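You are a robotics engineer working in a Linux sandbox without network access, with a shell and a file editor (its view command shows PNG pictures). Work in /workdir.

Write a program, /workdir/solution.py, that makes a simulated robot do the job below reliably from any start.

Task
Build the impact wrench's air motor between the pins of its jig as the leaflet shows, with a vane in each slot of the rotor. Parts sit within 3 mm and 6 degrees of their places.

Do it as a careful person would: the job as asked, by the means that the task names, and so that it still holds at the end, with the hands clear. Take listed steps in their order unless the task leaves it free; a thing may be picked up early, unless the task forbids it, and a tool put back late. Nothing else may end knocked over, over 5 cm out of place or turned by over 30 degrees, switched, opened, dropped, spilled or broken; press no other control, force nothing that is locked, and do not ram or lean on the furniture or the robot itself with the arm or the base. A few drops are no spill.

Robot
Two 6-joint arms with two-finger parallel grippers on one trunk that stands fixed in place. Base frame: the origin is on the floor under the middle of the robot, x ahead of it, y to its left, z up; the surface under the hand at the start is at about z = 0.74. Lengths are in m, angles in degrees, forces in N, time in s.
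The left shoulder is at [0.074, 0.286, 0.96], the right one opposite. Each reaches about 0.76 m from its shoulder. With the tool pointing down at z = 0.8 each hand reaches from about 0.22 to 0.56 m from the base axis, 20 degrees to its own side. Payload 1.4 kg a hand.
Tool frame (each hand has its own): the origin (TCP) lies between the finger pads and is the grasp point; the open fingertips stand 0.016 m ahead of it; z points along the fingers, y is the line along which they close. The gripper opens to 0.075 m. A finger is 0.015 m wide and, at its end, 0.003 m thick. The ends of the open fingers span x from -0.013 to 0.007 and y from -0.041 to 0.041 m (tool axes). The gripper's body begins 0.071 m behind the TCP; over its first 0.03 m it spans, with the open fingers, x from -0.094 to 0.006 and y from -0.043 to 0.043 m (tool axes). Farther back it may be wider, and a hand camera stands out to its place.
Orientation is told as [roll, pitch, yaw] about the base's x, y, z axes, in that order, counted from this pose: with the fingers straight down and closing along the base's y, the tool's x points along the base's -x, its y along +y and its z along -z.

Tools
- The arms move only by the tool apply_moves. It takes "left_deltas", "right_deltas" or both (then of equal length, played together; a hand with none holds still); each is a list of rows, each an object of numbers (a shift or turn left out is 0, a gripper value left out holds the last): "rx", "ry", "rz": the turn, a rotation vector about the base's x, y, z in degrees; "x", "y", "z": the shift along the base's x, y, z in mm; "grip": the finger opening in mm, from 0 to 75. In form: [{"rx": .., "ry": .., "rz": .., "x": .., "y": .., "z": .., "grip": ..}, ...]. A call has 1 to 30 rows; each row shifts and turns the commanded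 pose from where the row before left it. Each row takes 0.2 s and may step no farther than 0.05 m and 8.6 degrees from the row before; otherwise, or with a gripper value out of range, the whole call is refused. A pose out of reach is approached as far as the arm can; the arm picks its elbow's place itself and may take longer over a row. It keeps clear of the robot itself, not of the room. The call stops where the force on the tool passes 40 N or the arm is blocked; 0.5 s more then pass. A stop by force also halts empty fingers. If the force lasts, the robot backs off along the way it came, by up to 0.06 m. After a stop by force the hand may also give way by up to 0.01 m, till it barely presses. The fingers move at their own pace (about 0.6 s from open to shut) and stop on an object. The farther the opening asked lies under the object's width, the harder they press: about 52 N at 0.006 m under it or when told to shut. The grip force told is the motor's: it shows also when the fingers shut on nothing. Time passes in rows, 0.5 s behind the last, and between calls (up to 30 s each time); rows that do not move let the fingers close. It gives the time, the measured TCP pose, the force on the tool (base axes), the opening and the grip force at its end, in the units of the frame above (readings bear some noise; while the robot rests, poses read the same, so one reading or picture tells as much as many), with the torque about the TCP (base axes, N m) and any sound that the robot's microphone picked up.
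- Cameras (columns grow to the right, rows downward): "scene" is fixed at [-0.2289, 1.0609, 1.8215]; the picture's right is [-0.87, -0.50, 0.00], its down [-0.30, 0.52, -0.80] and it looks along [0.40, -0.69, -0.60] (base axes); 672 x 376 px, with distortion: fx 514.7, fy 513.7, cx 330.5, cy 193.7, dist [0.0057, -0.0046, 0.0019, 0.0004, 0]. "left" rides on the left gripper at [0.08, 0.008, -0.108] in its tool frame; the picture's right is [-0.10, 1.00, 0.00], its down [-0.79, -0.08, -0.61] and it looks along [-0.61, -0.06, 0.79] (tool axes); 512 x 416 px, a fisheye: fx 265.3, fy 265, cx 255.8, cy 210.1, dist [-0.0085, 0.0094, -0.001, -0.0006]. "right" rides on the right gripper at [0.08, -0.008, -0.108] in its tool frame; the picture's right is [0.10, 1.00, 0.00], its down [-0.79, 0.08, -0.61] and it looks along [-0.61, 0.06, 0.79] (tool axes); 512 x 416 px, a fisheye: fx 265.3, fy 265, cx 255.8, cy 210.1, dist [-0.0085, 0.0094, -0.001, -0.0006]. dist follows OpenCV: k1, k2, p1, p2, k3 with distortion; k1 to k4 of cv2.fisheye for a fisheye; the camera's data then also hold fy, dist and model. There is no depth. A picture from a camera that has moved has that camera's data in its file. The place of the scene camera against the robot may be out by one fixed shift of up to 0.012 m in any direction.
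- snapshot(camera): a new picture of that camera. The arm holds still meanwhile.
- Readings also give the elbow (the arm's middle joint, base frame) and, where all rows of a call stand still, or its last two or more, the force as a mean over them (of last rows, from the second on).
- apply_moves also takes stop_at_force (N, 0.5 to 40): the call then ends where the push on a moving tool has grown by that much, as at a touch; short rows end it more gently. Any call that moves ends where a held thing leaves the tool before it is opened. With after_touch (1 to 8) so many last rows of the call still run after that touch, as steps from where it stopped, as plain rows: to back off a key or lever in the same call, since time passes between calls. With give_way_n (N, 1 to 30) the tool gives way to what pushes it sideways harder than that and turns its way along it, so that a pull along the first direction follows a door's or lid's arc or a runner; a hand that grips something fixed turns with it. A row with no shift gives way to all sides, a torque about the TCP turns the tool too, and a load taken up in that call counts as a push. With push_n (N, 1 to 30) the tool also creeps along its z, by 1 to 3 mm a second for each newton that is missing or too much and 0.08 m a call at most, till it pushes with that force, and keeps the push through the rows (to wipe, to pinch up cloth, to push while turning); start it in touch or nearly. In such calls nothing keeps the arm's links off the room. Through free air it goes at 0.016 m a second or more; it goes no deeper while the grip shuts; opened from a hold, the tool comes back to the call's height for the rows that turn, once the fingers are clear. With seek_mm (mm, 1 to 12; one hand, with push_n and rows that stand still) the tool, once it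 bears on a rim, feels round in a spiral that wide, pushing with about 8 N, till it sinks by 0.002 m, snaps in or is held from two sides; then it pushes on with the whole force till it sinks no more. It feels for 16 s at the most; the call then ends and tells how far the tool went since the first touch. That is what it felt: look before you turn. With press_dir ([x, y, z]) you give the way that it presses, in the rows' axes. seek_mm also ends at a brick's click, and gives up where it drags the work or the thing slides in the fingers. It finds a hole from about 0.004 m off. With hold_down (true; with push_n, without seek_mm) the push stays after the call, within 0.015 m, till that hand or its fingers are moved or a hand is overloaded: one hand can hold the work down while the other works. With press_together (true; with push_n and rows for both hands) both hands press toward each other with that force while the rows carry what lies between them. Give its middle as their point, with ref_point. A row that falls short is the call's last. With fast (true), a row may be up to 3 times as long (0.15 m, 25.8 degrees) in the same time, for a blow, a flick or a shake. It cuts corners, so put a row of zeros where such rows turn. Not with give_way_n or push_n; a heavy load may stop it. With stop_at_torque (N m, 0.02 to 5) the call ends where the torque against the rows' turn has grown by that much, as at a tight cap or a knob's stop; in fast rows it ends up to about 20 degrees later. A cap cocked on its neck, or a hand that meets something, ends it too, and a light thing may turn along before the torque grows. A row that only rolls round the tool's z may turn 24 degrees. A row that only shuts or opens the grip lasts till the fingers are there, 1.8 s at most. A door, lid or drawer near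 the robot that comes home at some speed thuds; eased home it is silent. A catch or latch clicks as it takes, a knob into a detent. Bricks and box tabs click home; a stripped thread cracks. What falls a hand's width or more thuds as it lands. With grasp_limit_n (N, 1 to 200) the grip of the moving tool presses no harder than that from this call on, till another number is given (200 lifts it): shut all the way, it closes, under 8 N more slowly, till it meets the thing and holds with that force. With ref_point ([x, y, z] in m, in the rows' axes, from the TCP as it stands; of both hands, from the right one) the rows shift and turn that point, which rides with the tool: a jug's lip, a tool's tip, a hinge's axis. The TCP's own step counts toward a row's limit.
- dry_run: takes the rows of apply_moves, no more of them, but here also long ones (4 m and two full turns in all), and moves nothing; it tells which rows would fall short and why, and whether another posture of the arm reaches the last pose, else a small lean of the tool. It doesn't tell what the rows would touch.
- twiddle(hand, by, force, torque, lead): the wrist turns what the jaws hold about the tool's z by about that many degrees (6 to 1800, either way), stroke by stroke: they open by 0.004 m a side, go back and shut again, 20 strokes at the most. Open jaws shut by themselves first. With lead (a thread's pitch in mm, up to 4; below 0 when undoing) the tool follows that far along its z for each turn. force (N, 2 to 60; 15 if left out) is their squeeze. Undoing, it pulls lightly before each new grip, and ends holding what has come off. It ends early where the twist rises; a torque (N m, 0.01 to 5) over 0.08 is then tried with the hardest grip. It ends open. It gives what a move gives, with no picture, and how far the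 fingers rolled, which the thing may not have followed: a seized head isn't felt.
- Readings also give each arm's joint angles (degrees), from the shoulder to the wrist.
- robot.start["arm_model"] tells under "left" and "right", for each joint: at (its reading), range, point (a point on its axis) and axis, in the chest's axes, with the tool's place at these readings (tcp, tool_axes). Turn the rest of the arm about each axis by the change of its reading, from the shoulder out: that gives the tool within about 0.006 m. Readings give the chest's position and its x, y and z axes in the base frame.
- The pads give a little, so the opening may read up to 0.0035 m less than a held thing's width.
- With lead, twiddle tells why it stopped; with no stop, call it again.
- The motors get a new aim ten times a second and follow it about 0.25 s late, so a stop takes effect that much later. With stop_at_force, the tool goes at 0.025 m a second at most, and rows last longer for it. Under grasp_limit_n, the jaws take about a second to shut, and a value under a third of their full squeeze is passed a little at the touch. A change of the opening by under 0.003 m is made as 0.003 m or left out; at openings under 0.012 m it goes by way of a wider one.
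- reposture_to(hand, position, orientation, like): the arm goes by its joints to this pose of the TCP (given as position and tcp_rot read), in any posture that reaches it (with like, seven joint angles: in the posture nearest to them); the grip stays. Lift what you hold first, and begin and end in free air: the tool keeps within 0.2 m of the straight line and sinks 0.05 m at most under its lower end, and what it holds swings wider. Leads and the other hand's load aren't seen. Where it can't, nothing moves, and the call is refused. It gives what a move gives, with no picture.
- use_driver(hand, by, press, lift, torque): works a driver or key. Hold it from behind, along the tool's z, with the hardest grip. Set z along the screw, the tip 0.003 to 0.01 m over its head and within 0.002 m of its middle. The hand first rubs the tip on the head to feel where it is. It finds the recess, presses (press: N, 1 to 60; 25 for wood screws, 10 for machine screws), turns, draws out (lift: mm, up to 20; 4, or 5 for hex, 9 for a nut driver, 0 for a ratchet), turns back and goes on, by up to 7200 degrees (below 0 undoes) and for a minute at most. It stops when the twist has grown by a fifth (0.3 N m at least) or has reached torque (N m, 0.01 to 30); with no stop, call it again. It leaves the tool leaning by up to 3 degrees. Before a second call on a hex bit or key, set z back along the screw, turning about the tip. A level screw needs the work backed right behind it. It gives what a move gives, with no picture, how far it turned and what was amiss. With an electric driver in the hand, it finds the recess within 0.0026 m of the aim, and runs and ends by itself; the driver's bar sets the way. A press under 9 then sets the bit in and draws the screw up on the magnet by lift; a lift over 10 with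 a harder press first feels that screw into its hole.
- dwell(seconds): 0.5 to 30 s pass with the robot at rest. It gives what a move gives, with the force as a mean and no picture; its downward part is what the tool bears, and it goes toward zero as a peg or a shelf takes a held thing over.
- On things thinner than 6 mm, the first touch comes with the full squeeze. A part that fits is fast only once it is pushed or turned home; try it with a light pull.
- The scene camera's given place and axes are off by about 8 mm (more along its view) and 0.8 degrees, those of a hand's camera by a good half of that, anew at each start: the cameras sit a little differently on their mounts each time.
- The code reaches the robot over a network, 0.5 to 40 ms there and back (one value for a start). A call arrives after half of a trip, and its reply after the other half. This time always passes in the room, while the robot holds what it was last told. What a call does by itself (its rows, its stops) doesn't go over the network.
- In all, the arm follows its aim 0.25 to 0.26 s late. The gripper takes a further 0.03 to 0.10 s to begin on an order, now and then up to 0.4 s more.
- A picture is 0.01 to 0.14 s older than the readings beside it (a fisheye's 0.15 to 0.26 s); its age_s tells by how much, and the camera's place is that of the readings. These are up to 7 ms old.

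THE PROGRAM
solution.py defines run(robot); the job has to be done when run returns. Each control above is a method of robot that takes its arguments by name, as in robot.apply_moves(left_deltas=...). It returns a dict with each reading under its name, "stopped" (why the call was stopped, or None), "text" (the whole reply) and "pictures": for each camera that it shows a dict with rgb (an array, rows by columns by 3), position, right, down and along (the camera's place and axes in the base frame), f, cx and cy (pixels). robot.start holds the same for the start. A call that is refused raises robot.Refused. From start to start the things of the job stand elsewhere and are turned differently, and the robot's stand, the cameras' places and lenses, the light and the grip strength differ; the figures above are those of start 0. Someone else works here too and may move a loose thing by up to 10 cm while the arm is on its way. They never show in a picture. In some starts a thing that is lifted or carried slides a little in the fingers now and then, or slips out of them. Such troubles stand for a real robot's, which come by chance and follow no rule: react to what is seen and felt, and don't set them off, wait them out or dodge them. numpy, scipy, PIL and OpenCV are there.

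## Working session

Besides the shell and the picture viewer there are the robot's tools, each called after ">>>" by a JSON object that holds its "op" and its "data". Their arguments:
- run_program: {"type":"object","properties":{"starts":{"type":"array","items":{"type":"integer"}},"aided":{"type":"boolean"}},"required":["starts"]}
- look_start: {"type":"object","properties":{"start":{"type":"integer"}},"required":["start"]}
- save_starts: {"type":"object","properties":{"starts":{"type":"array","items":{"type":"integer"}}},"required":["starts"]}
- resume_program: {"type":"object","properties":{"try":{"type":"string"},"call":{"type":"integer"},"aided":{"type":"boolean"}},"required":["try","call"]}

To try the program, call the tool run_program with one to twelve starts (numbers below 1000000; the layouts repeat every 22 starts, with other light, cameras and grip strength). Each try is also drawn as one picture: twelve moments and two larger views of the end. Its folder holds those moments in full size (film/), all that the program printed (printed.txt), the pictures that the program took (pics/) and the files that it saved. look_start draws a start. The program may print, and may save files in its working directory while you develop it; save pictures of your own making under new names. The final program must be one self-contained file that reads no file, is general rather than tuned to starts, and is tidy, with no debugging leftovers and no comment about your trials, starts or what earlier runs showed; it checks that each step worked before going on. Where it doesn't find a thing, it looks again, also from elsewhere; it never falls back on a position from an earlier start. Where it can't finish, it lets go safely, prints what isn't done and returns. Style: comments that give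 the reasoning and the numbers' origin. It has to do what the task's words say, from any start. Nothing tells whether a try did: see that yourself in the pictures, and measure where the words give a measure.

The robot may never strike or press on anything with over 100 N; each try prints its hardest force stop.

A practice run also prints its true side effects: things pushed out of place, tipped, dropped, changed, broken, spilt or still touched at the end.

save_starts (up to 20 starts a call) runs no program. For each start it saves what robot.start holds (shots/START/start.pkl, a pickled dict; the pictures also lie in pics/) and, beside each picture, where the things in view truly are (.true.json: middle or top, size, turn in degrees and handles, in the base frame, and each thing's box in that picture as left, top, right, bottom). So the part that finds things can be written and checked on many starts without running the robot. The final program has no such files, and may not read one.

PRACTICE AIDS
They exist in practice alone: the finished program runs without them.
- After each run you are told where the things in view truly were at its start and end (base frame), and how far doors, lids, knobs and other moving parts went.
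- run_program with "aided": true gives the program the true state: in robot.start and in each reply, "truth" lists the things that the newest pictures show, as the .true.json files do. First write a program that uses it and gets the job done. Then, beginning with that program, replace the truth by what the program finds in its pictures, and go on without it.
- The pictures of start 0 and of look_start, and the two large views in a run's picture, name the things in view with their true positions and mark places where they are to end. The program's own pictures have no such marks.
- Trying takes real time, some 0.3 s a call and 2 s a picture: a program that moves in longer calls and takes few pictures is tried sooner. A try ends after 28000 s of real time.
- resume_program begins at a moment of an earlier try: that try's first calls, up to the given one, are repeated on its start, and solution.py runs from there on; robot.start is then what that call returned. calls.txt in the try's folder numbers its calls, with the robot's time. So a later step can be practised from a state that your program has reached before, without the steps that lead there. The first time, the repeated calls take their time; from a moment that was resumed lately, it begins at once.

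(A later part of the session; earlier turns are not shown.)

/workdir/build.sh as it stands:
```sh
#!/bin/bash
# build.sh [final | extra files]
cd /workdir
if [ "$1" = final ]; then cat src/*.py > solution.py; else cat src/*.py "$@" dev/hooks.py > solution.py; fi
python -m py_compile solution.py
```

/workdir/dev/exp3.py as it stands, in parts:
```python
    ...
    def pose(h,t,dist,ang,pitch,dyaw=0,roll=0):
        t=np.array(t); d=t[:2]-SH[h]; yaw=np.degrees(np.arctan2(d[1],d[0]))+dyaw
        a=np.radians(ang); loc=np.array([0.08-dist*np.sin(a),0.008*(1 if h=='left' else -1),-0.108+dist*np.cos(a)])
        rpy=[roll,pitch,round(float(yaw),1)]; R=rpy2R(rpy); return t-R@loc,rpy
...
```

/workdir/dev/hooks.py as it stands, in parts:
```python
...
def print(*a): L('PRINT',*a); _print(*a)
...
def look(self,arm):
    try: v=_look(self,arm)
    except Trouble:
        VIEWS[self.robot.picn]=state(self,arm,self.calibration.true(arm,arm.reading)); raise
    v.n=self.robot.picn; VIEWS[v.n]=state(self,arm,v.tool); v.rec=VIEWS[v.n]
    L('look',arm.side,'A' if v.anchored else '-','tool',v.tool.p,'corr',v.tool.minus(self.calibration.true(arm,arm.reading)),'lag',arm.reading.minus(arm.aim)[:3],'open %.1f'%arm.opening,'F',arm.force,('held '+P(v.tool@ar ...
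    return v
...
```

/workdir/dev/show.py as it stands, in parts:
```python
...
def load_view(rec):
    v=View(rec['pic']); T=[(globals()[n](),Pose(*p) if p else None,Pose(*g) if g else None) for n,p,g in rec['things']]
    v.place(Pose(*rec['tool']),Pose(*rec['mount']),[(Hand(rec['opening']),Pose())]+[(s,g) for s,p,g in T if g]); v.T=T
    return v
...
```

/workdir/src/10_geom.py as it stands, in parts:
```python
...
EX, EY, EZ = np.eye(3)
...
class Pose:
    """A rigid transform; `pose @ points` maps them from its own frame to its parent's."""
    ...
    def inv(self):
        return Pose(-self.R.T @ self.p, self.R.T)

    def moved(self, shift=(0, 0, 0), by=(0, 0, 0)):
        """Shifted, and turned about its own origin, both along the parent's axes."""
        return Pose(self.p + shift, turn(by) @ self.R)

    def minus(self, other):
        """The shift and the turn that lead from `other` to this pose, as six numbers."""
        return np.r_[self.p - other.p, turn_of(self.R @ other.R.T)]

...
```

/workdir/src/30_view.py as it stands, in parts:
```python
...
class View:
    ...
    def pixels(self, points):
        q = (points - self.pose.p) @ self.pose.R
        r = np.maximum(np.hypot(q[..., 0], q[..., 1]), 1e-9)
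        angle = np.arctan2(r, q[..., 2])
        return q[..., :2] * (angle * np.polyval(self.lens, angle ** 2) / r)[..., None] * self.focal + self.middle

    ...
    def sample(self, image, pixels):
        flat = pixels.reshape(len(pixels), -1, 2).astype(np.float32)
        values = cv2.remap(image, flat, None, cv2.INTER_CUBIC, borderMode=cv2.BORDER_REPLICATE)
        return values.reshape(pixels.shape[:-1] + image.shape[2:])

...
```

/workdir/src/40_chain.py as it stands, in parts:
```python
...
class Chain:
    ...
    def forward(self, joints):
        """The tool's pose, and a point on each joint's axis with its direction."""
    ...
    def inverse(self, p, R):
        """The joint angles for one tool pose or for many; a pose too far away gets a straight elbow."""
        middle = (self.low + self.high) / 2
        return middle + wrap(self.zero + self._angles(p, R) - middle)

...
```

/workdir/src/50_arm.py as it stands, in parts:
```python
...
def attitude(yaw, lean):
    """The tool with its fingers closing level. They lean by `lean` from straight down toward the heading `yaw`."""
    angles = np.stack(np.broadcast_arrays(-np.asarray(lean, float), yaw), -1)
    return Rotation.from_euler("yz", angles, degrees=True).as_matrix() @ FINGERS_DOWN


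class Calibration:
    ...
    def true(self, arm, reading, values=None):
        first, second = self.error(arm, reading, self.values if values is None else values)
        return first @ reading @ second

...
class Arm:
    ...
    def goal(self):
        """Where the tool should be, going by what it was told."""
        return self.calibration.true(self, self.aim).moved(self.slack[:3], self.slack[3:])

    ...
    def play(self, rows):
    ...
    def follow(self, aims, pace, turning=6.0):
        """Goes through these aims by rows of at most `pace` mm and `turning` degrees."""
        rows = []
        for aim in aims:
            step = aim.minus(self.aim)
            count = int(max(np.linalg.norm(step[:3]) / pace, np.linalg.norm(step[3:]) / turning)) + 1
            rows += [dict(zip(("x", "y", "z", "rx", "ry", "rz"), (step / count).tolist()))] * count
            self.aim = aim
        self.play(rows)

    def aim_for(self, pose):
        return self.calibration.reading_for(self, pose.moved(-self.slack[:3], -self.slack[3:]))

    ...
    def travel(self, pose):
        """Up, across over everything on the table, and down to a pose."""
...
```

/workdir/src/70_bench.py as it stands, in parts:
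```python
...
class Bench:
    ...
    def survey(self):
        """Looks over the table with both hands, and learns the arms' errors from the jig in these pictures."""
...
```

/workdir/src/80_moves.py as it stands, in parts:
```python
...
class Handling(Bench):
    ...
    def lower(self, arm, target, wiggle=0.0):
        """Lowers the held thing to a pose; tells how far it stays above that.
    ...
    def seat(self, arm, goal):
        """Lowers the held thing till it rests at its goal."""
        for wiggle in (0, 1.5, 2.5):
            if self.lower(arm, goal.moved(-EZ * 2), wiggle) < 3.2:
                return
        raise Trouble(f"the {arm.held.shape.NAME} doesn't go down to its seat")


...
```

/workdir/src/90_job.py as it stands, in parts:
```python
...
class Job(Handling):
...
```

View /workdir/tmp/a.png

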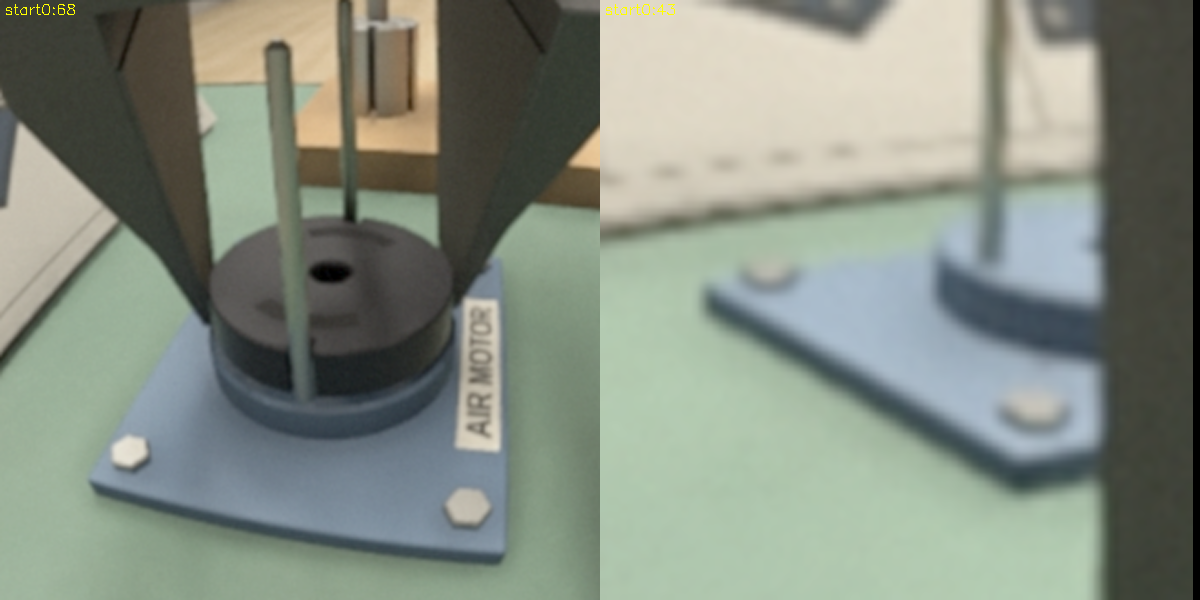

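```bash
cd /workdir && cat > tmp/e1.py <<'E'
import sys; sys.argv=['x']; __name__='x'
exec(open('/workdir/dev/show.py').read())
V=pickle.load(open('/workdir/runs/014_start0/views.pkl','rb'))
for n,(a,b) in ((68,((-25,50),(25,50))),(119,((-25,50),(25,50))),(43,((-42,-20),(-42,30))),(82,((-42,-20),(-42,20)))):
    v=load_view(V[n]); print(n,v.pose.p)
    zs=np.arange(7,-7.1,-1)
    prof=np.array([v.sample(v.rgb,v.pixels(np.linspace((*a,z),(*b,z),20))).mean(0) for z in zs])
    print(' z',zs); 
    for c in range(3): print('  ',prof[:,c].round().astype(int))
E
python tmp/e1.py
```

```text
68 [-25.34 104.53  98.56]
 z [ 7.  6.  5.  4.  3.  2.  1.  0. -1. -2. -3. -4. -5. -6. -7.]
   [99 96 80 55 37 33 33 43 65 77 80 83 87 91 95]
   [116 112  96  70  49  44  44  56  79  93  98 101 106 111 115]
   [132 127 109  79  57  50  47  53  68  77  79  81  85  88  92]
119 [-40.2  101.14 124.94]
 z [ 7.  6.  5.  4.  3.  2.  1.  0. -1. -2. -3. -4. -5. -6. -7.]
   [116 110  97  77  58  47  45  54  69  84  92  96  99 101 104]
   [135 129 115  94  73  61  60  69  85 101 111 116 119 122 126]
   [152 146 130 106  83  67  62  66  76  87  93  95  97  98 101]
43 [-203.48  172.62   85.33]
 z [ 7.  6.  5.  4.  3.  2.  1.  0. -1. -2. -3. -4. -5. -6. -7.]
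   [35 35 35 35 34 34 34 35 35 35 34 34 34 33 34]
   [37 37 36 36 36 36 36 37 37 36 36 36 36 35 36]
   [29 29 29 29 29 29 29 29 30 29 29 29 29 28 29]
82 [-224.74  -42.21   99.28]
 z [ 7.  6.  5.  4.  3.  2.  1.  0. -1. -2. -3. -4. -5. -6. -7.]
   [95 84 62 45 37 35 35 36 40 43 42 41 40 39 38]
   [96 86 66 49 40 38 37 38 43 46 46 44 43 42 41]
   [90 83 65 48 39 35 34 35 38 41 40 38 37 37 36]
```

```bash
cd /workdir && python - <<'E'
s=open('src/80_moves.py').read()
s=s.replace("if self.lower(arm, goal.moved(-EZ * 2), wiggle) < 3.2:","if self.lower(arm, goal, wiggle) < 3.5:")
open('src/80_moves.py','w').write(s)
E
./build.sh
```

```text
(no output)
```

>>> {"op": "run_program", "data": {"starts": [0,3,5,13]}}

```text
start 0: the program ran to its end; ended at 281 s after 217 calls; force stops 0; side effects: none; picture: runs/015_start0/film.png
truly, at the start (base frame, m): black end plate middle [0.399, 0.132, 0.746], turned -38.0 degrees; motor cylinder middle [0.384, -0.029, 0.76], turned -17.0 degrees; slotted rotor middle [0.511, -0.147, 0.783], turned -91.0 degrees; bronze end plate middle [0.528, 0.141, 0.746], turned -145.0 degrees; fibre vane middle [0.401, -0.111, 0.764], turned -91.0 degrees; fibre vane middle [0.446, -0.111, 0.764], turned -91.0 degrees; fibre vane middle [0.4, -0.146, 0.764], turned -91.0 degrees; fibre vane middle [0.445, -0.146, 0.764], turned -91.0 degrees; fibre vane middle [0.4, -0.181, 0.764], turned -91.0 degrees; fibre vane middle [0.445, -0.181, 0.764], turned -91.0 degrees; chisel grease pot middle [0.346, -0.337, 0.76], turned -90.0 degrees; spare motor brush middle [0.421, -0.377, 0.754], turned -90.0 degrees; vane rack middle [0.463, -0.147, 0.749], turned -91.0 degrees; red pot lid middle [0.348, -0.428, 0.745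], turned 90.0 degrees; spare motor brush middle [0.421, -0.437, 0.754], turned -90.0 degrees; care kit tray middle [0.181, -0.432, 0.752], turned -90.0 degrees
truly, at the end (base frame, m): black end plate middle [0.501, 0.005, 0.762], turned -90.0 degrees; motor cylinder middle [0.501, 0.005, 0.788], turned -90.0 degrees; slotted rotor middle [0.501, 0.006, 0.793], turned -129.0 degrees; bronze end plate middle [0.501, 0.005, 0.814], turned -91.0 degrees; fibre vane middle [0.399, -0.111, 0.764], turned -91.0 degrees; fibre vane middle [0.444, -0.112, 0.764], turned -91.0 degrees; fibre vane middle [0.398, -0.146, 0.764], turned -91.0 degrees; fibre vane middle [0.444, -0.147, 0.764], turned -91.0 degrees; fibre vane middle [0.398, -0.181, 0.764], turned -91.0 degrees; fibre vane middle [0.443, -0.182, 0.764], turned -91.0 degrees; air motor leaflet middle [0.686, 0.053, 0.873], turned -88.0 degrees; vane rack middle [0.462, -0.147, 0.749], turned -91.0 degrees; care kit tray middle [0.181, -0.432, 0.752], turned -90.0 degrees; chisel grease pot middle [0.346, -0.337, 0.76], turned -90.0 degrees; small oil bottle middle [0.346, -0.507, 0.783], turned -90.0 degrees; red pot lid middle [0.348, -0.428, 0.745], turned 90.0 degrees

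start 3: the program ran to its end; ended at 206 s after 155 calls; force stops 0; side effects: vm rotor is still touched; picture: runs/015_start3/film.png
truly, at the start (base frame, m): black end plate middle [0.362, 0.206, 0.746], turned 124.0 degrees; motor cylinder middle [0.395, 0.04, 0.76], turned -20.0 degrees; slotted rotor middle [0.467, -0.163, 0.783], turned -101.0 degrees; bronze end plate middle [0.488, 0.123, 0.746], turned 51.0 degrees; fibre vane middle [0.364, -0.108, 0.764], turned -101.0 degrees; fibre vane middle [0.408, -0.116, 0.764], turned -101.0 degrees; fibre vane middle [0.358, -0.142, 0.764], turned -101.0 degrees; fibre vane middle [0.402, -0.151, 0.764], turned -101.0 degrees; fibre vane middle [0.351, -0.176, 0.764], turned -101.0 degrees; fibre vane middle [0.395, -0.185, 0.764], turned -101.0 degrees; vane rack middle [0.42, -0.154, 0.749], turned -101.0 degrees; chisel grease pot middle [0.346, -0.337, 0.76], turned -90.0 degrees; spare motor brush middle [0.421, -0.377, 0.754], turned -90.0 degrees; care kit tray middle [0.181, -0.432, 0.752], turned -90.0 degrees; red pot lid middle [0.348, -0.427, 0.745], turned 90.0 degrees; steel planet gear middle [0.366, 0.354, 0.746], turned -90.0 degrees
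truly, at the end (base frame, m): black end plate middle [0.501, 0.006, 0.762], turned 90.0 degrees; motor cylinder middle [0.501, 0.005, 0.788], turned -90.0 degrees; slotted rotor middle [0.507, 0.005, 0.804], turned -79.0 degrees; bronze end plate middle [0.488, 0.123, 0.746], turned 51.0 degrees; fibre vane middle [0.364, -0.108, 0.764], turned -101.0 degrees; fibre vane middle [0.408, -0.116, 0.764], turned -101.0 degrees; fibre vane middle [0.357, -0.142, 0.764], turned -101.0 degrees; fibre vane middle [0.401, -0.151, 0.764], turned -101.0 degrees; fibre vane middle [0.35, -0.177, 0.764], turned -101.0 degrees; fibre vane middle [0.395, -0.185, 0.764], turned -101.0 degrees; air motor leaflet middle [0.676, 0.03, 0.873], turned -90.0 degrees; vane rack middle [0.419, -0.154, 0.749], turned -101.0 degrees; bronze planet gear middle [0.421, 0.557, 0.745], turned -90.0 degrees; motor pinion middle [0.546, 0.348, 0.772], turned -90.0 degrees; black planet carrier middle [0.546, 0.412, 0.773], turned -90.0 degrees; output carrier middle [0.546, 0.488, 0.774], turned -90.0 degrees
^^^^^^^^^^^^^
  File "solution.py", line 1426, in lower
    arm.move(tool, *spiral, tool, pace=4)
    ~~~~~~~~^^^^^^^^^^^^^^^^^^^^^^^^^^^^^
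  File "solution.py", line 906, in move
    self.follow([self.aim_for(pose) for pose in poses], pace, turning)
    ~~~~~~~~~~~^^^^^^^^^^^^^^^^^^^^^^^^^^^^^^^^^^^^^^^^^^^^^^^^^^^^^^^
  File "solution.py", line 899, in follow
    self.play(rows)
    ~~~~~~~~~^^^^^^
  File "solution.py", line 889, in play
    raise Trouble(f"the {self.side} arm was stopped ({reply['stopped'] or 'it fell short'})")
<run_path>.Trouble: the right arm was stopped (it fell short)

start 5: the program ran to its end; ended at 228 s after 169 calls; force stops 0; side effects: vm rotor is still touched; picture: runs/015_start5/film.png
truly, at the start (base frame, m): black end plate middle [0.393, 0.078, 0.746], turned 154.0 degrees; motor cylinder middle [0.301, 0.023, 0.76], turned 131.0 degrees; slotted rotor middle [0.44, -0.135, 0.783], turned -104.0 degrees; bronze end plate middle [0.366, 0.207, 0.746], turned 127.0 degrees; fibre vane middle [0.341, -0.073, 0.764], turned -104.0 degrees; fibre vane middle [0.385, -0.085, 0.764], turned -104.0 degrees; fibre vane middle [0.332, -0.107, 0.764], turned -104.0 degrees; fibre vane middle [0.376, -0.119, 0.764], turned -104.0 degrees; fibre vane middle [0.324, -0.141, 0.764], turned -104.0 degrees; fibre vane middle [0.367, -0.152, 0.764], turned -104.0 degrees; vane rack middle [0.393, -0.123, 0.749], turned -104.0 degrees; chisel grease pot middle [0.296, -0.337, 0.76], turned -90.0 degrees; spare motor brush middle [0.371, -0.377, 0.754], turned -90.0 degrees; steel planet gear middle [0.316, 0.354, 0.746], turned -90.0 degrees; air motor leaflet middle [0.624, 0.079, 0.873], turned -92.0 degrees; red pot lid middle [0.298, -0.427, 0.745], turned 90.0 degrees
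truly, at the end (base frame, m): black end plate middle [0.451, 0.005, 0.762], turned 90.0 degrees; motor cylinder middle [0.451, 0.006, 0.788], turned -90.0 degrees; slotted rotor middle [0.456, 0.007, 0.804], turned -120.0 degrees; bronze end plate middle [0.366, 0.207, 0.746], turned 127.0 degrees; fibre vane middle [0.341, -0.073, 0.764], turned -105.0 degrees; fibre vane middle [0.384, -0.085, 0.764], turned -105.0 degrees; fibre vane middle [0.332, -0.107, 0.764], turned -105.0 degrees; fibre vane middle [0.376, -0.119, 0.764], turned -105.0 degrees; fibre vane middle [0.323, -0.141, 0.764], turned -105.0 degrees; fibre vane middle [0.367, -0.152, 0.764], turned -105.0 degrees; vane rack middle [0.393, -0.123, 0.749], turned -105.0 degrees; air motor leaflet middle [0.624, 0.079, 0.873], turned -92.0 degrees; steel planet gear middle [0.316, 0.406, 0.746], turned -90.0 degrees; steel planet gear middle [0.316, 0.458, 0.746], turned -90.0 degrees; steel planet gear middle [0.316, 0.354, 0.746], turned -90.0 degrees; small ball bearing middle [0.371, 0.405, 0.744], turned -90.0 degrees
Traceback (most recent call last):
  File "solution.py", line 1551, in run
    try: _run(Spy(robot))
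         ~~~~^^^^^^^^^^^^
  File "solution.py", line 1492, in run
    job.fit_rotor()
    ~~~~~~~~~~~~~^^
  File "solution.py", line 1481, in fit_rotor
    self.seat(arm, move.goal)
    ~~~~~~~~~^^^^^^^^^^^^^^^^
  File "solution.py", line 1443, in seat
    raise Trouble(f"the {arm.held.shape.NAME} doesn't go down to its seat")
<run_path>.Trouble: the rotor doesn't go down to its seat

start 13: the program ran to its end; ended at 129 s after 100 calls; force stops 0; side effects: vm liner is still touched; picture: runs/015_start13/film.png
truly, at the start (base frame, m): black end plate middle [0.51, 0.163, 0.746], turned 101.0 degrees; motor cylinder middle [0.52, 0.072, 0.76], turned -102.0 degrees; slotted rotor middle [0.62, -0.204, 0.783], turned -83.0 degrees; bronze end plate middle [0.651, 0.165, 0.746], turned -69.0 degrees; fibre vane middle [0.506, -0.182, 0.764], turned -83.0 degrees; fibre vane middle [0.551, -0.176, 0.764], turned -83.0 degrees; fibre vane middle [0.51, -0.216, 0.764], turned -83.0 degrees; fibre vane middle [0.555, -0.211, 0.764], turned -83.0 degrees; fibre vane middle [0.514, -0.251, 0.764], turned -83.0 degrees; fibre vane middle [0.559, -0.246, 0.764], turned -83.0 degrees; steel planet gear middle [0.466, 0.408, 0.746], turned -90.0 degrees; steel planet gear middle [0.466, 0.46, 0.746], turned -90.0 degrees; steel planet gear middle [0.466, 0.356, 0.746], turned -90.0 degrees; chisel grease pot middle [0.446, -0.387, 0.76], turned -90.0 degrees; steel planet gear middle [0.466, 0.304, 0.746], turned -90.0 degrees; care kit tray middle [0.281, -0.482, 0.752], turned -90.0 degrees
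truly, at the end (base frame, m): black end plate middle [0.601, -0.045, 0.762], turned 90.0 degrees; motor cylinder middle [0.601, -0.046, 0.852], turned -91.0 degrees; slotted rotor middle [0.62, -0.204, 0.783], turned -83.0 degrees; bronze end plate middle [0.651, 0.165, 0.746], turned -69.0 degrees; fibre vane middle [0.506, -0.182, 0.764], turned -83.0 degrees; fibre vane middle [0.551, -0.176, 0.764], turned -83.0 degrees; fibre vane middle [0.51, -0.216, 0.764], turned -83.0 degrees; fibre vane middle [0.555, -0.211, 0.764], turned -83.0 degrees; fibre vane middle [0.559, -0.246, 0.764], turned -83.0 degrees; air motor leaflet middle [0.798, -0.045, 0.873], turned -90.0 degrees; vane rack middle [0.573, -0.209, 0.749], turned -83.0 degrees; steel planet gear middle [0.466, 0.408, 0.746], turned -90.0 degrees; steel planet gear middle [0.466, 0.356, 0.746], turned -90.0 degrees; steel planet gear middle [0.466, 0.46, 0.746], turned -90.0 degrees; steel planet gear middle [0.466, 0.304, 0.746], turned -90.0 degrees; bronze planet gear middle [0.521, 0.403, 0.745], turned -90.0 degrees
 line 1432, in enter
    self.align(arm, goal.moved(EZ * (rim + 3)), within)
    ~~~~~~~~~~^^^^^^^^^^^^^^^^^^^^^^^^^^^^^^^^^^^^^^^^^
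  File "solution.py", line 1567, in g
    L('>>',name,*[P(x) if isinstance(x,Pose) else x for x in a if isinstance(x,(Pose,int,float))]); r=f(self,*a,**k)
                                                                                                      ~^^^^^^^^^^^^^
  File "solution.py", line 1416, in align
    raise Trouble(f"the hand doesn't bring the {arm.held.shape.NAME} to its place")
<run_path>.Trouble: the hand doesn't bring the cylinder to its place
```

```bash
cd /workdir; cat > dev/lg.sh <<'E'
#!/bin/bash
# lg.sh run from to : compact log
f=$(ls -d /workdir/runs/*$1 | tail -1)/log.txt
awk -v a=${2:-0} -v b=${3:-99999} '/^\[[0-9]+\]/{n=substr($1,2,length($1)-2)+0} n>=a&&n<=b' $f | grep -v '^  *File\|^  *\^\|^  *~\|^    [a-zL]' | sed 's/  */ /g; s/\[ /[/g; s/ \]/]/g' | cut -c1-${4:-200}
E
chmod +x dev/lg.sh; dev/lg.sh 015_start3 108; echo; dev/lg.sh 015_start13 66 | grep -v grip
```

```text
[110] grip 0.60/258 [-0.3 0. 0.3 0.1 -0.3 0.7]
[110] look left A tool [-0.4 2. 63.8] corr [-1.1 -1. 1. 0.2 0.1 0.1] lag [-2.6 -0.5 -0.8] open 53.4 F [-3.8 1. 0.8] held [0.3 -1.1 26.3] y-91.1 t0.4
[110] << lower 1.7
[110] >> let_go
[114] look left A tool [1.4 0.2 96.] corr [-1.2 -1. 0.3 0.3 -0. -0.] lag [-0.6 -2.2 -2.8] open 63.4 F [-1. 0.2 -0.7] 
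[114] see cylinder True 0.81/202 [0.4 -1.5 25.] y-91.3 t0.5 moved [0.1 -0.3 -1.3 -0.5 -0.8 -0.2]
[114] plan rotor right merit 55 pick yaw -13 lean 27 set yaw 7 lean 25 goal [0. 0. 24.6] y40.0 t0.0 4.2s
[114] >> close_on
[119] look right A tool [-41.6 -165.4 106.4] corr [-1.3 -0.5 0.2 -0.1 -0.3 -0.2] lag [-0.5 2.8 0.6] open 33.9 F [-2.4 -0.6 0.] 
[119] see rotor True 0.84/300 [-33.1 -168.2 14.3] y19.0 t0.7 moved [-1.5 -0.1 0.6 0.5 1. -0.7]
[122] look right A tool [-38.1 -168.3 88.2] corr [-1.6 0.1 1.3 -0.3 -0.2 -0.1] lag [0.1 1.1 1.6] open 33.9 F [-0.5 0.6 1.5] 
[122] see rotor True 0.79/304 [-33.2 -168.6 15.2] y19.0 t0.4 moved [-0.1 -0.3 0.9 -0.1 0.4 -0.]
[125] look right A tool [-38. -167.8 76.6] corr [-1.1 0. 1. -0.3 -0. 0.1] lag [-0.4 0.7 1.4] open 33.9 F [-2.4 0. 1.] 
[125] see rotor True 0.81/301 [-32.7 -168.7 15.4] y19.1 t0.1 moved [0.5 -0.2 0.2 -0. 0.3 0.1]
[129] grip 0.87/267 [0.1 0.1 -0.3 -0.1 -0.2 -0.2]
[129] look right A tool [-41.9 -169. 112.5] corr [-1.7 -0.5 0.1 -0.2 0.1 -0.2] lag [-3.8 -0. -1.8] open 9.2 F [0.8 0.1 -4.1] held [-37.8 -170.5 51.4] y19.0 t0.7
[132] grip 0.87/267 [0.3 -0. -0.3 -0.1 0.2 -0.1]
[132] look right A tool [-5.6 -3.7 134.5] corr [-0. -0.9 -0.3 -0.1 -0.1 -0.2] lag [-4.4 0. -2.1] open 9.2 F [1.9 0.3 -1.6] held [-2.1 -3.9 73.6] y40.0 t1.3
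[132] >> align [3.4 -1.5 67.6] y40.0 t0.0 1.0
[135] grip 0.86/267 [-0.3 -0. 0.3 0.1 -0.2 0.]
[135] look right A tool [-3.2 -2.1 126.4] corr [-1.8 0.5 -0.6 -0.2 -0.2 -0.] lag [-4.5 -1.4 -3.9] open 9.2 F [2.8 2. -2.1] held [2. -1.9 65.4] y40.6 t0.5
[138] grip 0.86/267 [0.5 -0.1 -0.3 0.1 0.4 0.2]
[138] look right A tool [-0.6 -0.7 130.9] corr [-1.3 0.7 -0. -0.1 -0.1 0.1] lag [-4.2 -0.1 -2.1] open 9.2 F [-2.5 -1.7 -3.1] held [4. -0.1 70.1] y39.6 t0.2
[141] grip 0.87/267 [-0.1 -0. -0.1 0. -0.2 -0.]
[141] look right A tool [-1.5 -2.6 127.8] corr [-1.6 0.8 -0.3 -0.1 -0.2 0.2] lag [-4.1 -0.7 -2.5] open 9.2 F [1.1 1.4 -0.9] held [3. -1.9 67.1] y39.9 t0.2
[141] >> lower [3.4 -1.5 57.6] y40.0 t0.0 0
[144] grip 0.78/267 [0.2 0.1 -0. -0.2 0.2 -0.4]
[144] look right A tool [-1.3 -2.5 119.4] corr [-1.5 0.5 -0.4 -0.1 -0.2 -0.] lag [-4.3 -0.8 -1.3] open 9.2 F [-0.3 0. -2.5] held [3.1 -1.8 58.6] y40.2 t0.2
[144] << lower 1.0
[145] >> lower [0. 0. 38.6] y40.0 t0.0
[148] grip 0.58/264 [-0.3 0.1 0. -0.1 -0.5 -0.4]
[148] look right A tool [-2.2 -3.1 97.8] corr [0.3 -1.4 -0.7 -0.1 0. -0.1] lag [-3.9 -1.4 -2.6] open 9.2 F [3. 1.7 -2.] held [2.1 -2.6 37.1] y40.6 t0.2
[148] << lower -1.5
[148] >> lower [0. 0. 24.6] y40.0 t0.0 0
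[151] grip 0.57/264 [-0.1 -0. -0. -0.1 -0.2 -0.2]
[151] look right A tool [-3.2 -2.3 97.3] corr [0.4 -0.9 1.9 -0.2 -0.3 -0.2] lag [-2.8 -3.6 6.8] open 9.2 F [-4.6 -4.3 8.3] held [2.4 -2.2 36.8] y40.5 t1.4
[151] << lower 12.2
[151] >> lower [0. 0. 24.6] y40.0 t0.0 1.5
[154] grip 0.59/273 [8. -0.4 -5.4 -0.4 9. -1.]
[154] look right A tool [4.5 -1.1 96.9] corr [0.8 -0.5 4.2 -0.2 -0.5 -0.1] lag [5.7 -4.5 16.1] open 9.1 F [-5.1 -3.5 17.3] held [2. -2. 37.7] y40.5 t6.3
[154] << lower 13.1
[154] >> lower [0. 0. 24.6] y40.0 t0.0 2.5
[155] Traceback (most recent call last):
<run_path>.Trouble: the right arm was stopped (it fell short)

[155] cpu 29

[69] look right A tool [-87.9 115.5 68.4] corr [-0.7 1. -0.2 -0.2 -0.1 0.] lag [-0.3 -0.8 -0.2] open 75.0 F [-2.9 -2.3 0.5] 
[69] see cylinder True 0.64/283 [-80.1 118.2 -2.5] y-101.2 t0.3 moved [0.6 0.7 -0. 0.7 0.1 1.4]
[72] look right A tool [-86.4 114.9 45.5] corr [-1.1 0.7 0.1 -0.2 -0.3 0.1] lag [-0.6 -0.4 1.5] open 75.0 F [-0.2 -0.1 1.2] 
[72] see cylinder True 0.68/267 [-80.9 117.9 -2.3] y-100.7 t0.4 moved [-0.7 -0.3 0.2 -0.6 0.2 0.4]
[75] look right A tool [-85.8 115.3 33.1] corr [-0.9 0.6 -0.2 -0.1 -0.4 0.1] lag [-0.4 0.1 1.2] open 75.0 F [-3. -2.1 0.6] 
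[75] see cylinder True 0.67/263 [-80.9 117.9 -2.3] y-100.6 t0.5 moved [-0. 0. 0. 0. 0.3 0.1]
[79] look right A tool [-89.7 111.3 70.] corr [-0.4 -0.6 -1.1 -0.3 0.1 0.] lag [-4.8 -2.7 -6.] open 53.4 F [-1.6 -1.6 -3.5] held [-85.5 113.7 35.] y-100.7 t2.5
[82] look right A tool [-9.9 -8.2 126.] corr [0.1 -0.1 0.3 -0.2 0.1 -0.1] lag [-5.3 -3.7 -4.6] open 53.4 F [-3.9 -1.7 -3.4] held [-6.1 -4.5 91.] y-90.2 t1.9
[82] >> align [0. 0. 86.6] y-90.0 t0.0 0.4
[85] look right A tool [-5.4 -1.7 121.4] corr [-0.5 0.9 0.1 -0.2 0.1 0.1] lag [-5.4 -2.1 -4.5] open 53.3 F [0.7 0.2 -2.7] held [0.2 3.1 84.6] y-91.3 t3.0
[88] look right A tool [-3.5 -4.4 121.8] corr [-0.8 1. -0.8 -0.2 0.1 0.1] lag [-4.8 -2.7 -5.6] open 53.3 F [1.8 0.8 -3.9] held [0.6 -0.3 84.4] y-89.9 t0.3
[91] look right A tool [-2.8 -3.3 126.5] corr [-0.7 0.7 0. -0.1 -0. 0.] lag [-3.6 -1.8 -3.8] open 53.3 F [-3.1 -0.8 -3.5] held [1.2 0.7 89.3] y-90.3 t0.1
[94] look right A tool [-4.9 -3.7 121.8] corr [-0.5 0.5 -0.4 -0.2 0.1 -0.] lag [-4.8 -1.3 -5.4] open 53.3 F [-0.9 0.1 -3.] held [-1. 0.3 84.5] y-90.1 t0.2
[97] look right A tool [-4.6 -3.9 122.2] corr [-0.8 1.2 -0.9 -0.4 0.2 0.] lag [-5.4 -1.9 -6.6] open 53.3 F [-3.8 -1.4 -4.6] held [-0.8 -0.1 84.9] y-89.7 t0.4
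[100] look right A tool [-3. -3.8 126.7] corr [-0.5 1.2 -0.6 -0.3 0.2 -0.] lag [-4.8 -1.8 -4.1] open 53.3 F [1.2 1. -2.3] held [0.6 -0. 89.5] y-90.3 t0.4
[100] Traceback (most recent call last):
<run_path>.Trouble: the hand doesn't bring the cylinder to its place

[100] cpu 18
```

```bash
cd /workdir && cat > dev/exp8.py <<'E'

def run(robot):
    job=Job(robot); job.survey(); arm=job.arms[1]; rng=np.random.default_rng(0)
    T=Pose((-14,-14,112),attitude(45,25)); job.travel(arm,T); job.look(arm); aim0=arm.aim; ch=arm.chain
    J=lambda a: ch.inverse(a.p,a.R)
    def down(aim):
        j=ch.inverse(aim.p+EZ*10,aim.R); arm.follow([ch.forward(j+[.6,0,0,0,1.6,-1.5])[0],aim],pace=4)
    def slow(aim):
        j=ch.inverse(aim.p+EZ*8,aim.R); arm.follow([ch.forward(j+[.6,0,0,0,1.6,-1.5])[0]],pace=4); arm.follow([aim],pace=.7)
    def plain(aim): arm.follow([aim],pace=4)
    def dith(aim,hold=2,n=14,amp=1):
        j=J(aim); d=np.array([.5,.5,-.6,-1.2,1.6,-1.5])*amp
        arm.follow([ch.forward(j+d*(-1)**k*(1-k/n))[0] for k in range(n) for _ in range(hold)]+[aim],pace=30,turning=8)
    def dith1(aim): dith(aim,1,28,1.5)
    def up(aim):
        j=ch.inverse(aim.p-EZ*8,aim.R); arm.follow([ch.forward(j+[.6,0,0,0,1.6,-1.5])[0]],pace=4); arm.follow([aim],pace=1)
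    R={}
    for f in (down,slow,plain,dith,dith1,up):
        rows=[]
        for k in range(9):
            aim=aim0.moved(rng.uniform(-1.5,1.5,3)); f(aim); l0=arm.reading.minus(aim); v=job.look(arm)
            rows.append(np.r_[l0,arm.reading.minus(aim),v.tool.minus(job.calibration.true(arm,aim)),J(arm.reading)-J(aim),arm.force])
        R[f.__name__]=np.array(rows)
    pickle.dump(R,open('r.pkl','wb'))
E
./build.sh dev/exp8.py
```

```text
(no output)
```

>>> {"op": "run_program", "data": {"starts": [0,13]}}

```text
start 0: the program ran to its end; ended at 321 s after 209 calls; force stops 0; side effects: none; picture: runs/016_start0/film.png
truly, at the start (base frame, m): black end plate middle [0.399, 0.132, 0.746], turned -38.0 degrees; motor cylinder middle [0.384, -0.029, 0.76], turned -17.0 degrees; slotted rotor middle [0.511, -0.147, 0.783], turned -91.0 degrees; bronze end plate middle [0.528, 0.141, 0.746], turned -145.0 degrees; fibre vane middle [0.401, -0.111, 0.764], turned -91.0 degrees; fibre vane middle [0.446, -0.111, 0.764], turned -91.0 degrees; fibre vane middle [0.4, -0.146, 0.764], turned -91.0 degrees; fibre vane middle [0.445, -0.146, 0.764], turned -91.0 degrees; fibre vane middle [0.4, -0.181, 0.764], turned -91.0 degrees; fibre vane middle [0.445, -0.181, 0.764], turned -91.0 degrees; chisel grease pot middle [0.346, -0.337, 0.76], turned -90.0 degrees; spare motor brush middle [0.421, -0.377, 0.754], turned -90.0 degrees; vane rack middle [0.463, -0.147, 0.749], turned -91.0 degrees; red pot lid middle [0.348, -0.428, 0.745], turned 90.0 degrees; spare motor brush middle [0.421, -0.437, 0.754], turned -90.0 degrees; care kit tray middle [0.181, -0.432, 0.752], turned -90.0 degrees
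truly, at the end (base frame, m): black end plate middle [0.399, 0.132, 0.746], turned -38.0 degrees; motor cylinder middle [0.384, -0.029, 0.76], turned -17.0 degrees; slotted rotor middle [0.511, -0.147, 0.783], turned -91.0 degrees; bronze end plate middle [0.528, 0.141, 0.746], turned -145.0 degrees; fibre vane middle [0.446, -0.111, 0.764], turned -91.0 degrees; fibre vane middle [0.445, -0.146, 0.764], turned -91.0 degrees; vane rack middle [0.463, -0.147, 0.749], turned -91.0 degrees; air motor leaflet middle [0.686, 0.053, 0.873], turned -88.0 degrees; steel planet gear middle [0.366, 0.406, 0.746], turned -90.0 degrees; steel planet gear middle [0.366, 0.354, 0.746], turned -90.0 degrees; steel planet gear middle [0.366, 0.458, 0.746], turned -90.0 degrees; steel planet gear middle [0.366, 0.51, 0.746], turned -90.0 degrees; small ball bearing middle [0.421, 0.405, 0.744], turned -90.0 degrees; bronze planet gear middle [0.421, 0.453, 0.745], turned -90.0 degrees; bronze planet gear middle [0.421, 0.505, 0.745], turned -90.0 degrees; knurled nut middle [0.476, 0.44, 0.749], turned 90.0 degrees

start 13: the program ran to its end; ended at 338 s after 218 calls; force stops 0; side effects: none; picture: runs/016_start13/film.png
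truly, at the start (base frame, m): black end plate middle [0.51, 0.163, 0.746], turned 101.0 degrees; motor cylinder middle [0.52, 0.072, 0.76], turned -102.0 degrees; slotted rotor middle [0.62, -0.204, 0.783], turned -83.0 degrees; bronze end plate middle [0.651, 0.165, 0.746], turned -69.0 degrees; fibre vane middle [0.506, -0.182, 0.764], turned -83.0 degrees; fibre vane middle [0.551, -0.176, 0.764], turned -83.0 degrees; fibre vane middle [0.51, -0.216, 0.764], turned -83.0 degrees; fibre vane middle [0.555, -0.211, 0.764], turned -83.0 degrees; fibre vane middle [0.514, -0.251, 0.764], turned -83.0 degrees; fibre vane middle [0.559, -0.246, 0.764], turned -83.0 degrees; steel planet gear middle [0.466, 0.408, 0.746], turned -90.0 degrees; steel planet gear middle [0.466, 0.46, 0.746], turned -90.0 degrees; steel planet gear middle [0.466, 0.356, 0.746], turned -90.0 degrees; chisel grease pot middle [0.446, -0.387, 0.76], turned -90.0 degrees; steel planet gear middle [0.466, 0.304, 0.746], turned -90.0 degrees; care kit tray middle [0.281, -0.482, 0.752], turned -90.0 degrees
truly, at the end (base frame, m): black end plate middle [0.51, 0.163, 0.746], turned 101.0 degrees; motor cylinder middle [0.52, 0.072, 0.76], turned -102.0 degrees; slotted rotor middle [0.62, -0.204, 0.783], turned -83.0 degrees; bronze end plate middle [0.651, 0.165, 0.746], turned -69.0 degrees; fibre vane middle [0.506, -0.182, 0.764], turned -83.0 degrees; fibre vane middle [0.551, -0.176, 0.764], turned -83.0 degrees; fibre vane middle [0.51, -0.216, 0.764], turned -83.0 degrees; fibre vane middle [0.555, -0.211, 0.764], turned -83.0 degrees; fibre vane middle [0.559, -0.246, 0.764], turned -83.0 degrees; vane rack middle [0.573, -0.209, 0.749], turned -83.0 degrees; air motor leaflet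 middle [0.798, -0.045, 0.873], turned -90.0 degrees; steel planet gear middle [0.466, 0.408, 0.746], turned -90.0 degrees; steel planet gear middle [0.466, 0.356, 0.746], turned -90.0 degrees; steel planet gear middle [0.466, 0.46, 0.746], turned -90.0 degrees; steel planet gear middle [0.466, 0.304, 0.746], turned -90.0 degrees; bronze planet gear middle [0.521, 0.403, 0.745], turned -90.0 degrees
```

```bash
cd /workdir && cat > tmp/e2.py <<'E'
import pickle,sys,glob,numpy as np
np.set_printoptions(precision=2,suppress=True,linewidth=170)
for f in sorted(glob.glob(f'/workdir/runs/{sys.argv[1]}*/r.pkl')):
    R=pickle.load(open(f,'rb')); print(f)
    c,s=np.cos(np.radians(45)),np.sin(np.radians(45)); M=np.array([[c,s,0],[-s,c,0],[0,0,1]])
    for k,r in R.items():
        print(f'{k:6s} creep',np.abs(r[:,6:9]-r[:,0:3]).mean(0),'read sd',(r[:,6:9]@M.T).std(0),'seen sd',(r[:,12:15]@M.T).std(0),'mean',(r[:,12:15]@M.T).mean(0),'J sd',r[:,18:24].std(0),'J mean',r[:,18:24].mean(0))
E
python tmp/e2.py 016
```

```text
/workdir/runs/016_start0/r.pkl
down   creep [0.1  0.18 0.29] read sd [0.18 0.58 0.45] seen sd [0.22 0.54 0.44] mean [-0.8  -0.37  1.32] J sd [0.08 0.12 0.24 0.24 0.12 0.08] J mean [ 0.02 -0.27  0.31 -0.14  0.25 -0.22]
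slow   creep [0.02 0.03 0.08] read sd [0.65 1.04 1.56] seen sd [0.65 1.01 1.57] mean [-0.2  -2.86 -2.79] J sd [0.13 0.35 0.35 0.21 0.12 0.14] J mean [-0.28  0.46 -0.12 -0.17  0.11 -0.3 ]
plain  creep [0.13 0.1  0.22] read sd [0.46 0.22 0.82] seen sd [0.53 0.92 1.03] mean [ 0.91 -5.12 -5.66] J sd [0.03 0.11 0.14 0.1  0.05 0.09] J mean [-0.45  1.01 -0.42 -0.41 -0.03 -0.25]
dith   creep [0.06 0.02 0.11] read sd [0.45 0.5  1.01] seen sd [0.54 0.25 1.14] mean [ 0.72 -5.36 -6.37] J sd [0.07 0.07 0.26 0.22 0.09 0.11] J mean [-0.49  1.08 -0.38 -0.48 -0.17 -0.16]
dith1  creep [0.03 0.02 0.06] read sd [0.53 0.22 0.52] seen sd [0.66 0.22 0.64] mean [ 0.52 -5.04 -7.16] J sd [0.04 0.07 0.16 0.22 0.08 0.07] J mean [-0.48  0.98 -0.03 -0.81 -0.2  -0.08]
up     creep [0.03 0.08 0.09] read sd [0.78 0.96 0.47] seen sd [0.69 1.01 0.59] mean [ 1.42 -5.98 -9.  ] J sd [0.1  0.13 0.17 0.27 0.09 0.2 ] J mean [-0.63  1.02  0.34 -1.55 -0.09 -0.47]
/workdir/runs/016_start13/r.pkl
down   creep [0.58 0.4  1.62] read sd [0.75 0.43 1.08] seen sd [1.06 0.56 1.32] mean [-11.58   4.1   -0.72] J sd [0.04 1.54 3.23 1.79 0.1  0.08] J mean [-0.03 -3.74  6.94 -3.07  0.13 -0.28]
slow   creep [0.23 0.13 0.38] read sd [1.37 0.73 1.2 ] seen sd [2.39 1.05 1.69] mean [-12.54   4.01  -1.25] J sd [0.06 2.26 4.6  2.38 0.09 0.13] J mean [-0.05 -4.48  8.57 -4.    0.26 -0.14]
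plain  creep [0.08 0.04 0.14] read sd [0.22 0.23 0.93] seen sd [0.45 0.97 1.14] mean [-14.62   3.14  -1.65] J sd [0.03 0.58 1.33 0.69 0.06 0.08] J mean [-0.09 -7.25 14.24 -7.01  0.19 -0.11]
dith   creep [0.68 0.34 0.99] read sd [0.88 0.33 1.79] seen sd [0.96 0.58 2.3 ] mean [-16.05   4.01  -2.83] J sd [0.04 0.74 1.27 0.75 0.08 0.11] J mean [-0.1  -6.32 12.45 -5.74  0.12  0.06]
dith1  creep [0.54 0.36 1.07] read sd [0.72 0.53 1.46] seen sd [0.84 0.43 1.67] mean [-14.91   4.25   0.15] J sd [0.04 0.69 1.39 0.89 0.08 0.1 ] J mean [-0.02 -7.78 14.92 -7.15  0.18  0.04]
up     creep [0.11 0.03 0.09] read sd [0.38 0.72 0.3 ] seen sd [0.42 0.68 0.34] mean [-14.13   6.43   2.  ] J sd [0.09 1.01 2.12 1.23 0.14 0.11] J mean [ 0.19 -8.25 15.43 -7.44  0.5  -0.14]
```

```bash
cd /workdir && python - <<'E'
import pickle,numpy as np
np.set_printoptions(precision=2,suppress=True,linewidth=170)
R=pickle.load(open('runs/016_start0/r.pkl','rb'))
for k in ('down','slow','plain','up'):
    print(k); print(np.c_[R[k][:,6:12],R[k][:,24:27]])
E
sed -n '40,46p;75,80p' runs/016_start0/calls.txt | cut -c1-400
```

```text
down
[[-0.5  -0.07  0.87 -0.16 -0.06  0.16  0.5   0.5   0.3 ]
 [-0.54 -0.    0.56 -0.26 -0.45  0.07  1.1   0.1   1.  ]
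 [-0.21 -0.75  0.96 -0.19 -0.52  0.17 -0.7  -0.9   0.7 ]
 [ 0.21 -1.31 -0.21 -0.09 -0.13 -0.04  0.8   1.1   0.8 ]
 [ 0.24 -0.66  0.8  -0.34 -0.25  0.22  0.    0.2   0.8 ]
 [ 0.08 -1.15  1.07 -0.14 -0.33  0.06 -1.1  -0.5   1.5 ]
 [ 0.11 -1.03  1.41 -0.15 -0.19  0.11 -0.4   0.9   0.7 ]
 [ 0.44 -1.58  1.25 -0.21 -0.26 -0.04 -0.3  -0.3   1.4 ]
 [ 0.27 -1.12  0.6  -0.2  -0.39  0.11 -2.   -0.4   1.8 ]]
slow
[[ 0.37 -1.42 -0.46 -0.28 -0.19 -0.14  2.    0.7   0.5 ]
 [ 1.15 -2.23 -1.61 -0.29 -0.05  0.21 -2.5  -1.3  -0.3 ]
 [ 1.15 -1.94 -2.44 -0.36  0.02  0.01  1.2   0.6   0.5 ]
 [ 1.35 -2.43 -2.51 -0.15 -0.19  0.11  0.5   0.8   0.4 ]
 [ 2.04 -2.28 -3.77 -0.43 -0.05 -0.04 -0.1   0.4   1.4 ]
 [ 2.93 -1.78 -2.98 -0.3   0.08 -0.04 -1.   -0.3   0.9 ]
 [ 3.54 -2.45 -3.98 -0.17  0.07 -0.29 -0.5   2.    0.2 ]
 [ 3.56 -2.76 -5.27 -0.3   0.08 -0.34  0.5  -0.3   0.3 ]
 [ 3.39 -2.79 -5.58 -0.24  0.14 -0.09  0.5   1.6   1.2 ]]
plain
[[ 4.3  -2.21 -6.46 -0.24  0.14 -0.29  2.3   1.9  -0.3 ]
 [ 3.92 -2.26 -4.96 -0.1   0.   -0.29 -3.1  -1.1   0.3 ]
 [ 3.5  -2.86 -6.58 -0.25  0.28 -0.24  1.5   0.9  -0.2 ]
 [ 4.07 -2.36 -6.52 -0.17  0.07 -0.29 -1.2   0.   -0.8 ]
 [ 4.11 -2.79 -5.8  -0.17  0.07 -0.09  0.6   0.7  -0.5 ]
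 [ 3.69 -2.35 -7.29 -0.24  0.14 -0.09  2.8   1.2  -0.4 ]
 [ 4.29 -2.03 -4.81 -0.03 -0.07 -0.19 -2.4  -2.4   0.3 ]
 [ 4.84 -2.22 -5.79 -0.1   0.   -0.19  0.1   1.4  -0.6 ]
 [ 4.56 -1.74 -4.98 -0.1   0.   -0.29 -3.3  -2.2  -1.1 ]]
up
[[ 3.37 -3.02 -8.79 -0.17  0.07 -0.29  2.2   0.6   0.2 ]
 [ 4.13 -3.07 -7.96 -0.09 -0.13 -0.34  2.    2.5   0.5 ]
 [ 5.33 -2.91 -8.74  0.06 -0.4  -0.19  1.3   0.5  -1.  ]
 [ 5.59 -3.49 -9.24 -0.01 -0.33  0.01  0.1   0.7  -2.1 ]
 [ 5.34 -3.51 -8.5  -0.03 -0.07 -0.39  2.5   2.1   0.  ]
 [ 5.88 -3.66 -8.34 -0.01 -0.33 -0.09 -0.6  -0.3  -1.6 ]
 [ 6.45 -3.39 -9.11  0.13 -0.34 -0.04  0.9  -0.1  -2.2 ]
 [ 7.08 -3.54 -9.4   0.14 -0.47 -0.29  0.1  -0.2  -0.9 ]
 [ 7.33 -3.21 -9.4   0.07 -0.4   0.01  0.1  -0.1  -1.6 ]]
40 61.7 s dwell
41 61.8 s snapshot
42 63.8 s apply_moves
43 64.8 s dwell
44 64.9 s snapshot
45 66.7 s apply_moves
46 67.7 s dwell
75 102.5 s dwell
76 102.5 s snapshot
77 103.8 s apply_moves
78 106.7 s apply_moves
79 107.8 s dwell
80 107.8 s snapshot
```

```bash
cd /workdir && python - <<'E'
s=open('src/50_arm.py').read()
old=s[s.index("        rows = []\n        for aim in aims:"):s.index("    def aim_for")]
new='''        rows = []
        for aim in aims:
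            step = aim.minus(self.aim)
            for left in range(int(max(np.linalg.norm(step[:3]) / pace, np.linalg.norm(step[3:]) / turning)) + 1, 0, -1):
                row = (aim.minus(self.aim) / left).round(1)  # the robot takes rows in tenths
                rows.append(dict(zip(("x", "y", "z", "rx", "ry", "rz"), row.tolist())))
                self.aim = self.aim.moved(row[:3], row[3:])
        self.play(rows)

'''
s=s.replace(old,new); open('src/50_arm.py','w').write(s)
s=open('dev/exp8.py').read()
s=s.replace("T=Pose((-14,-14,112),attitude(45,25))","T=Pose((-14,-14,112),attitude(45,25 if job.calibration.base.inv().p[0]<520 else 40))")
open('dev/exp8.py','w').write(s)
E
./build.sh dev/exp8.py
```

```text
(no output)
```

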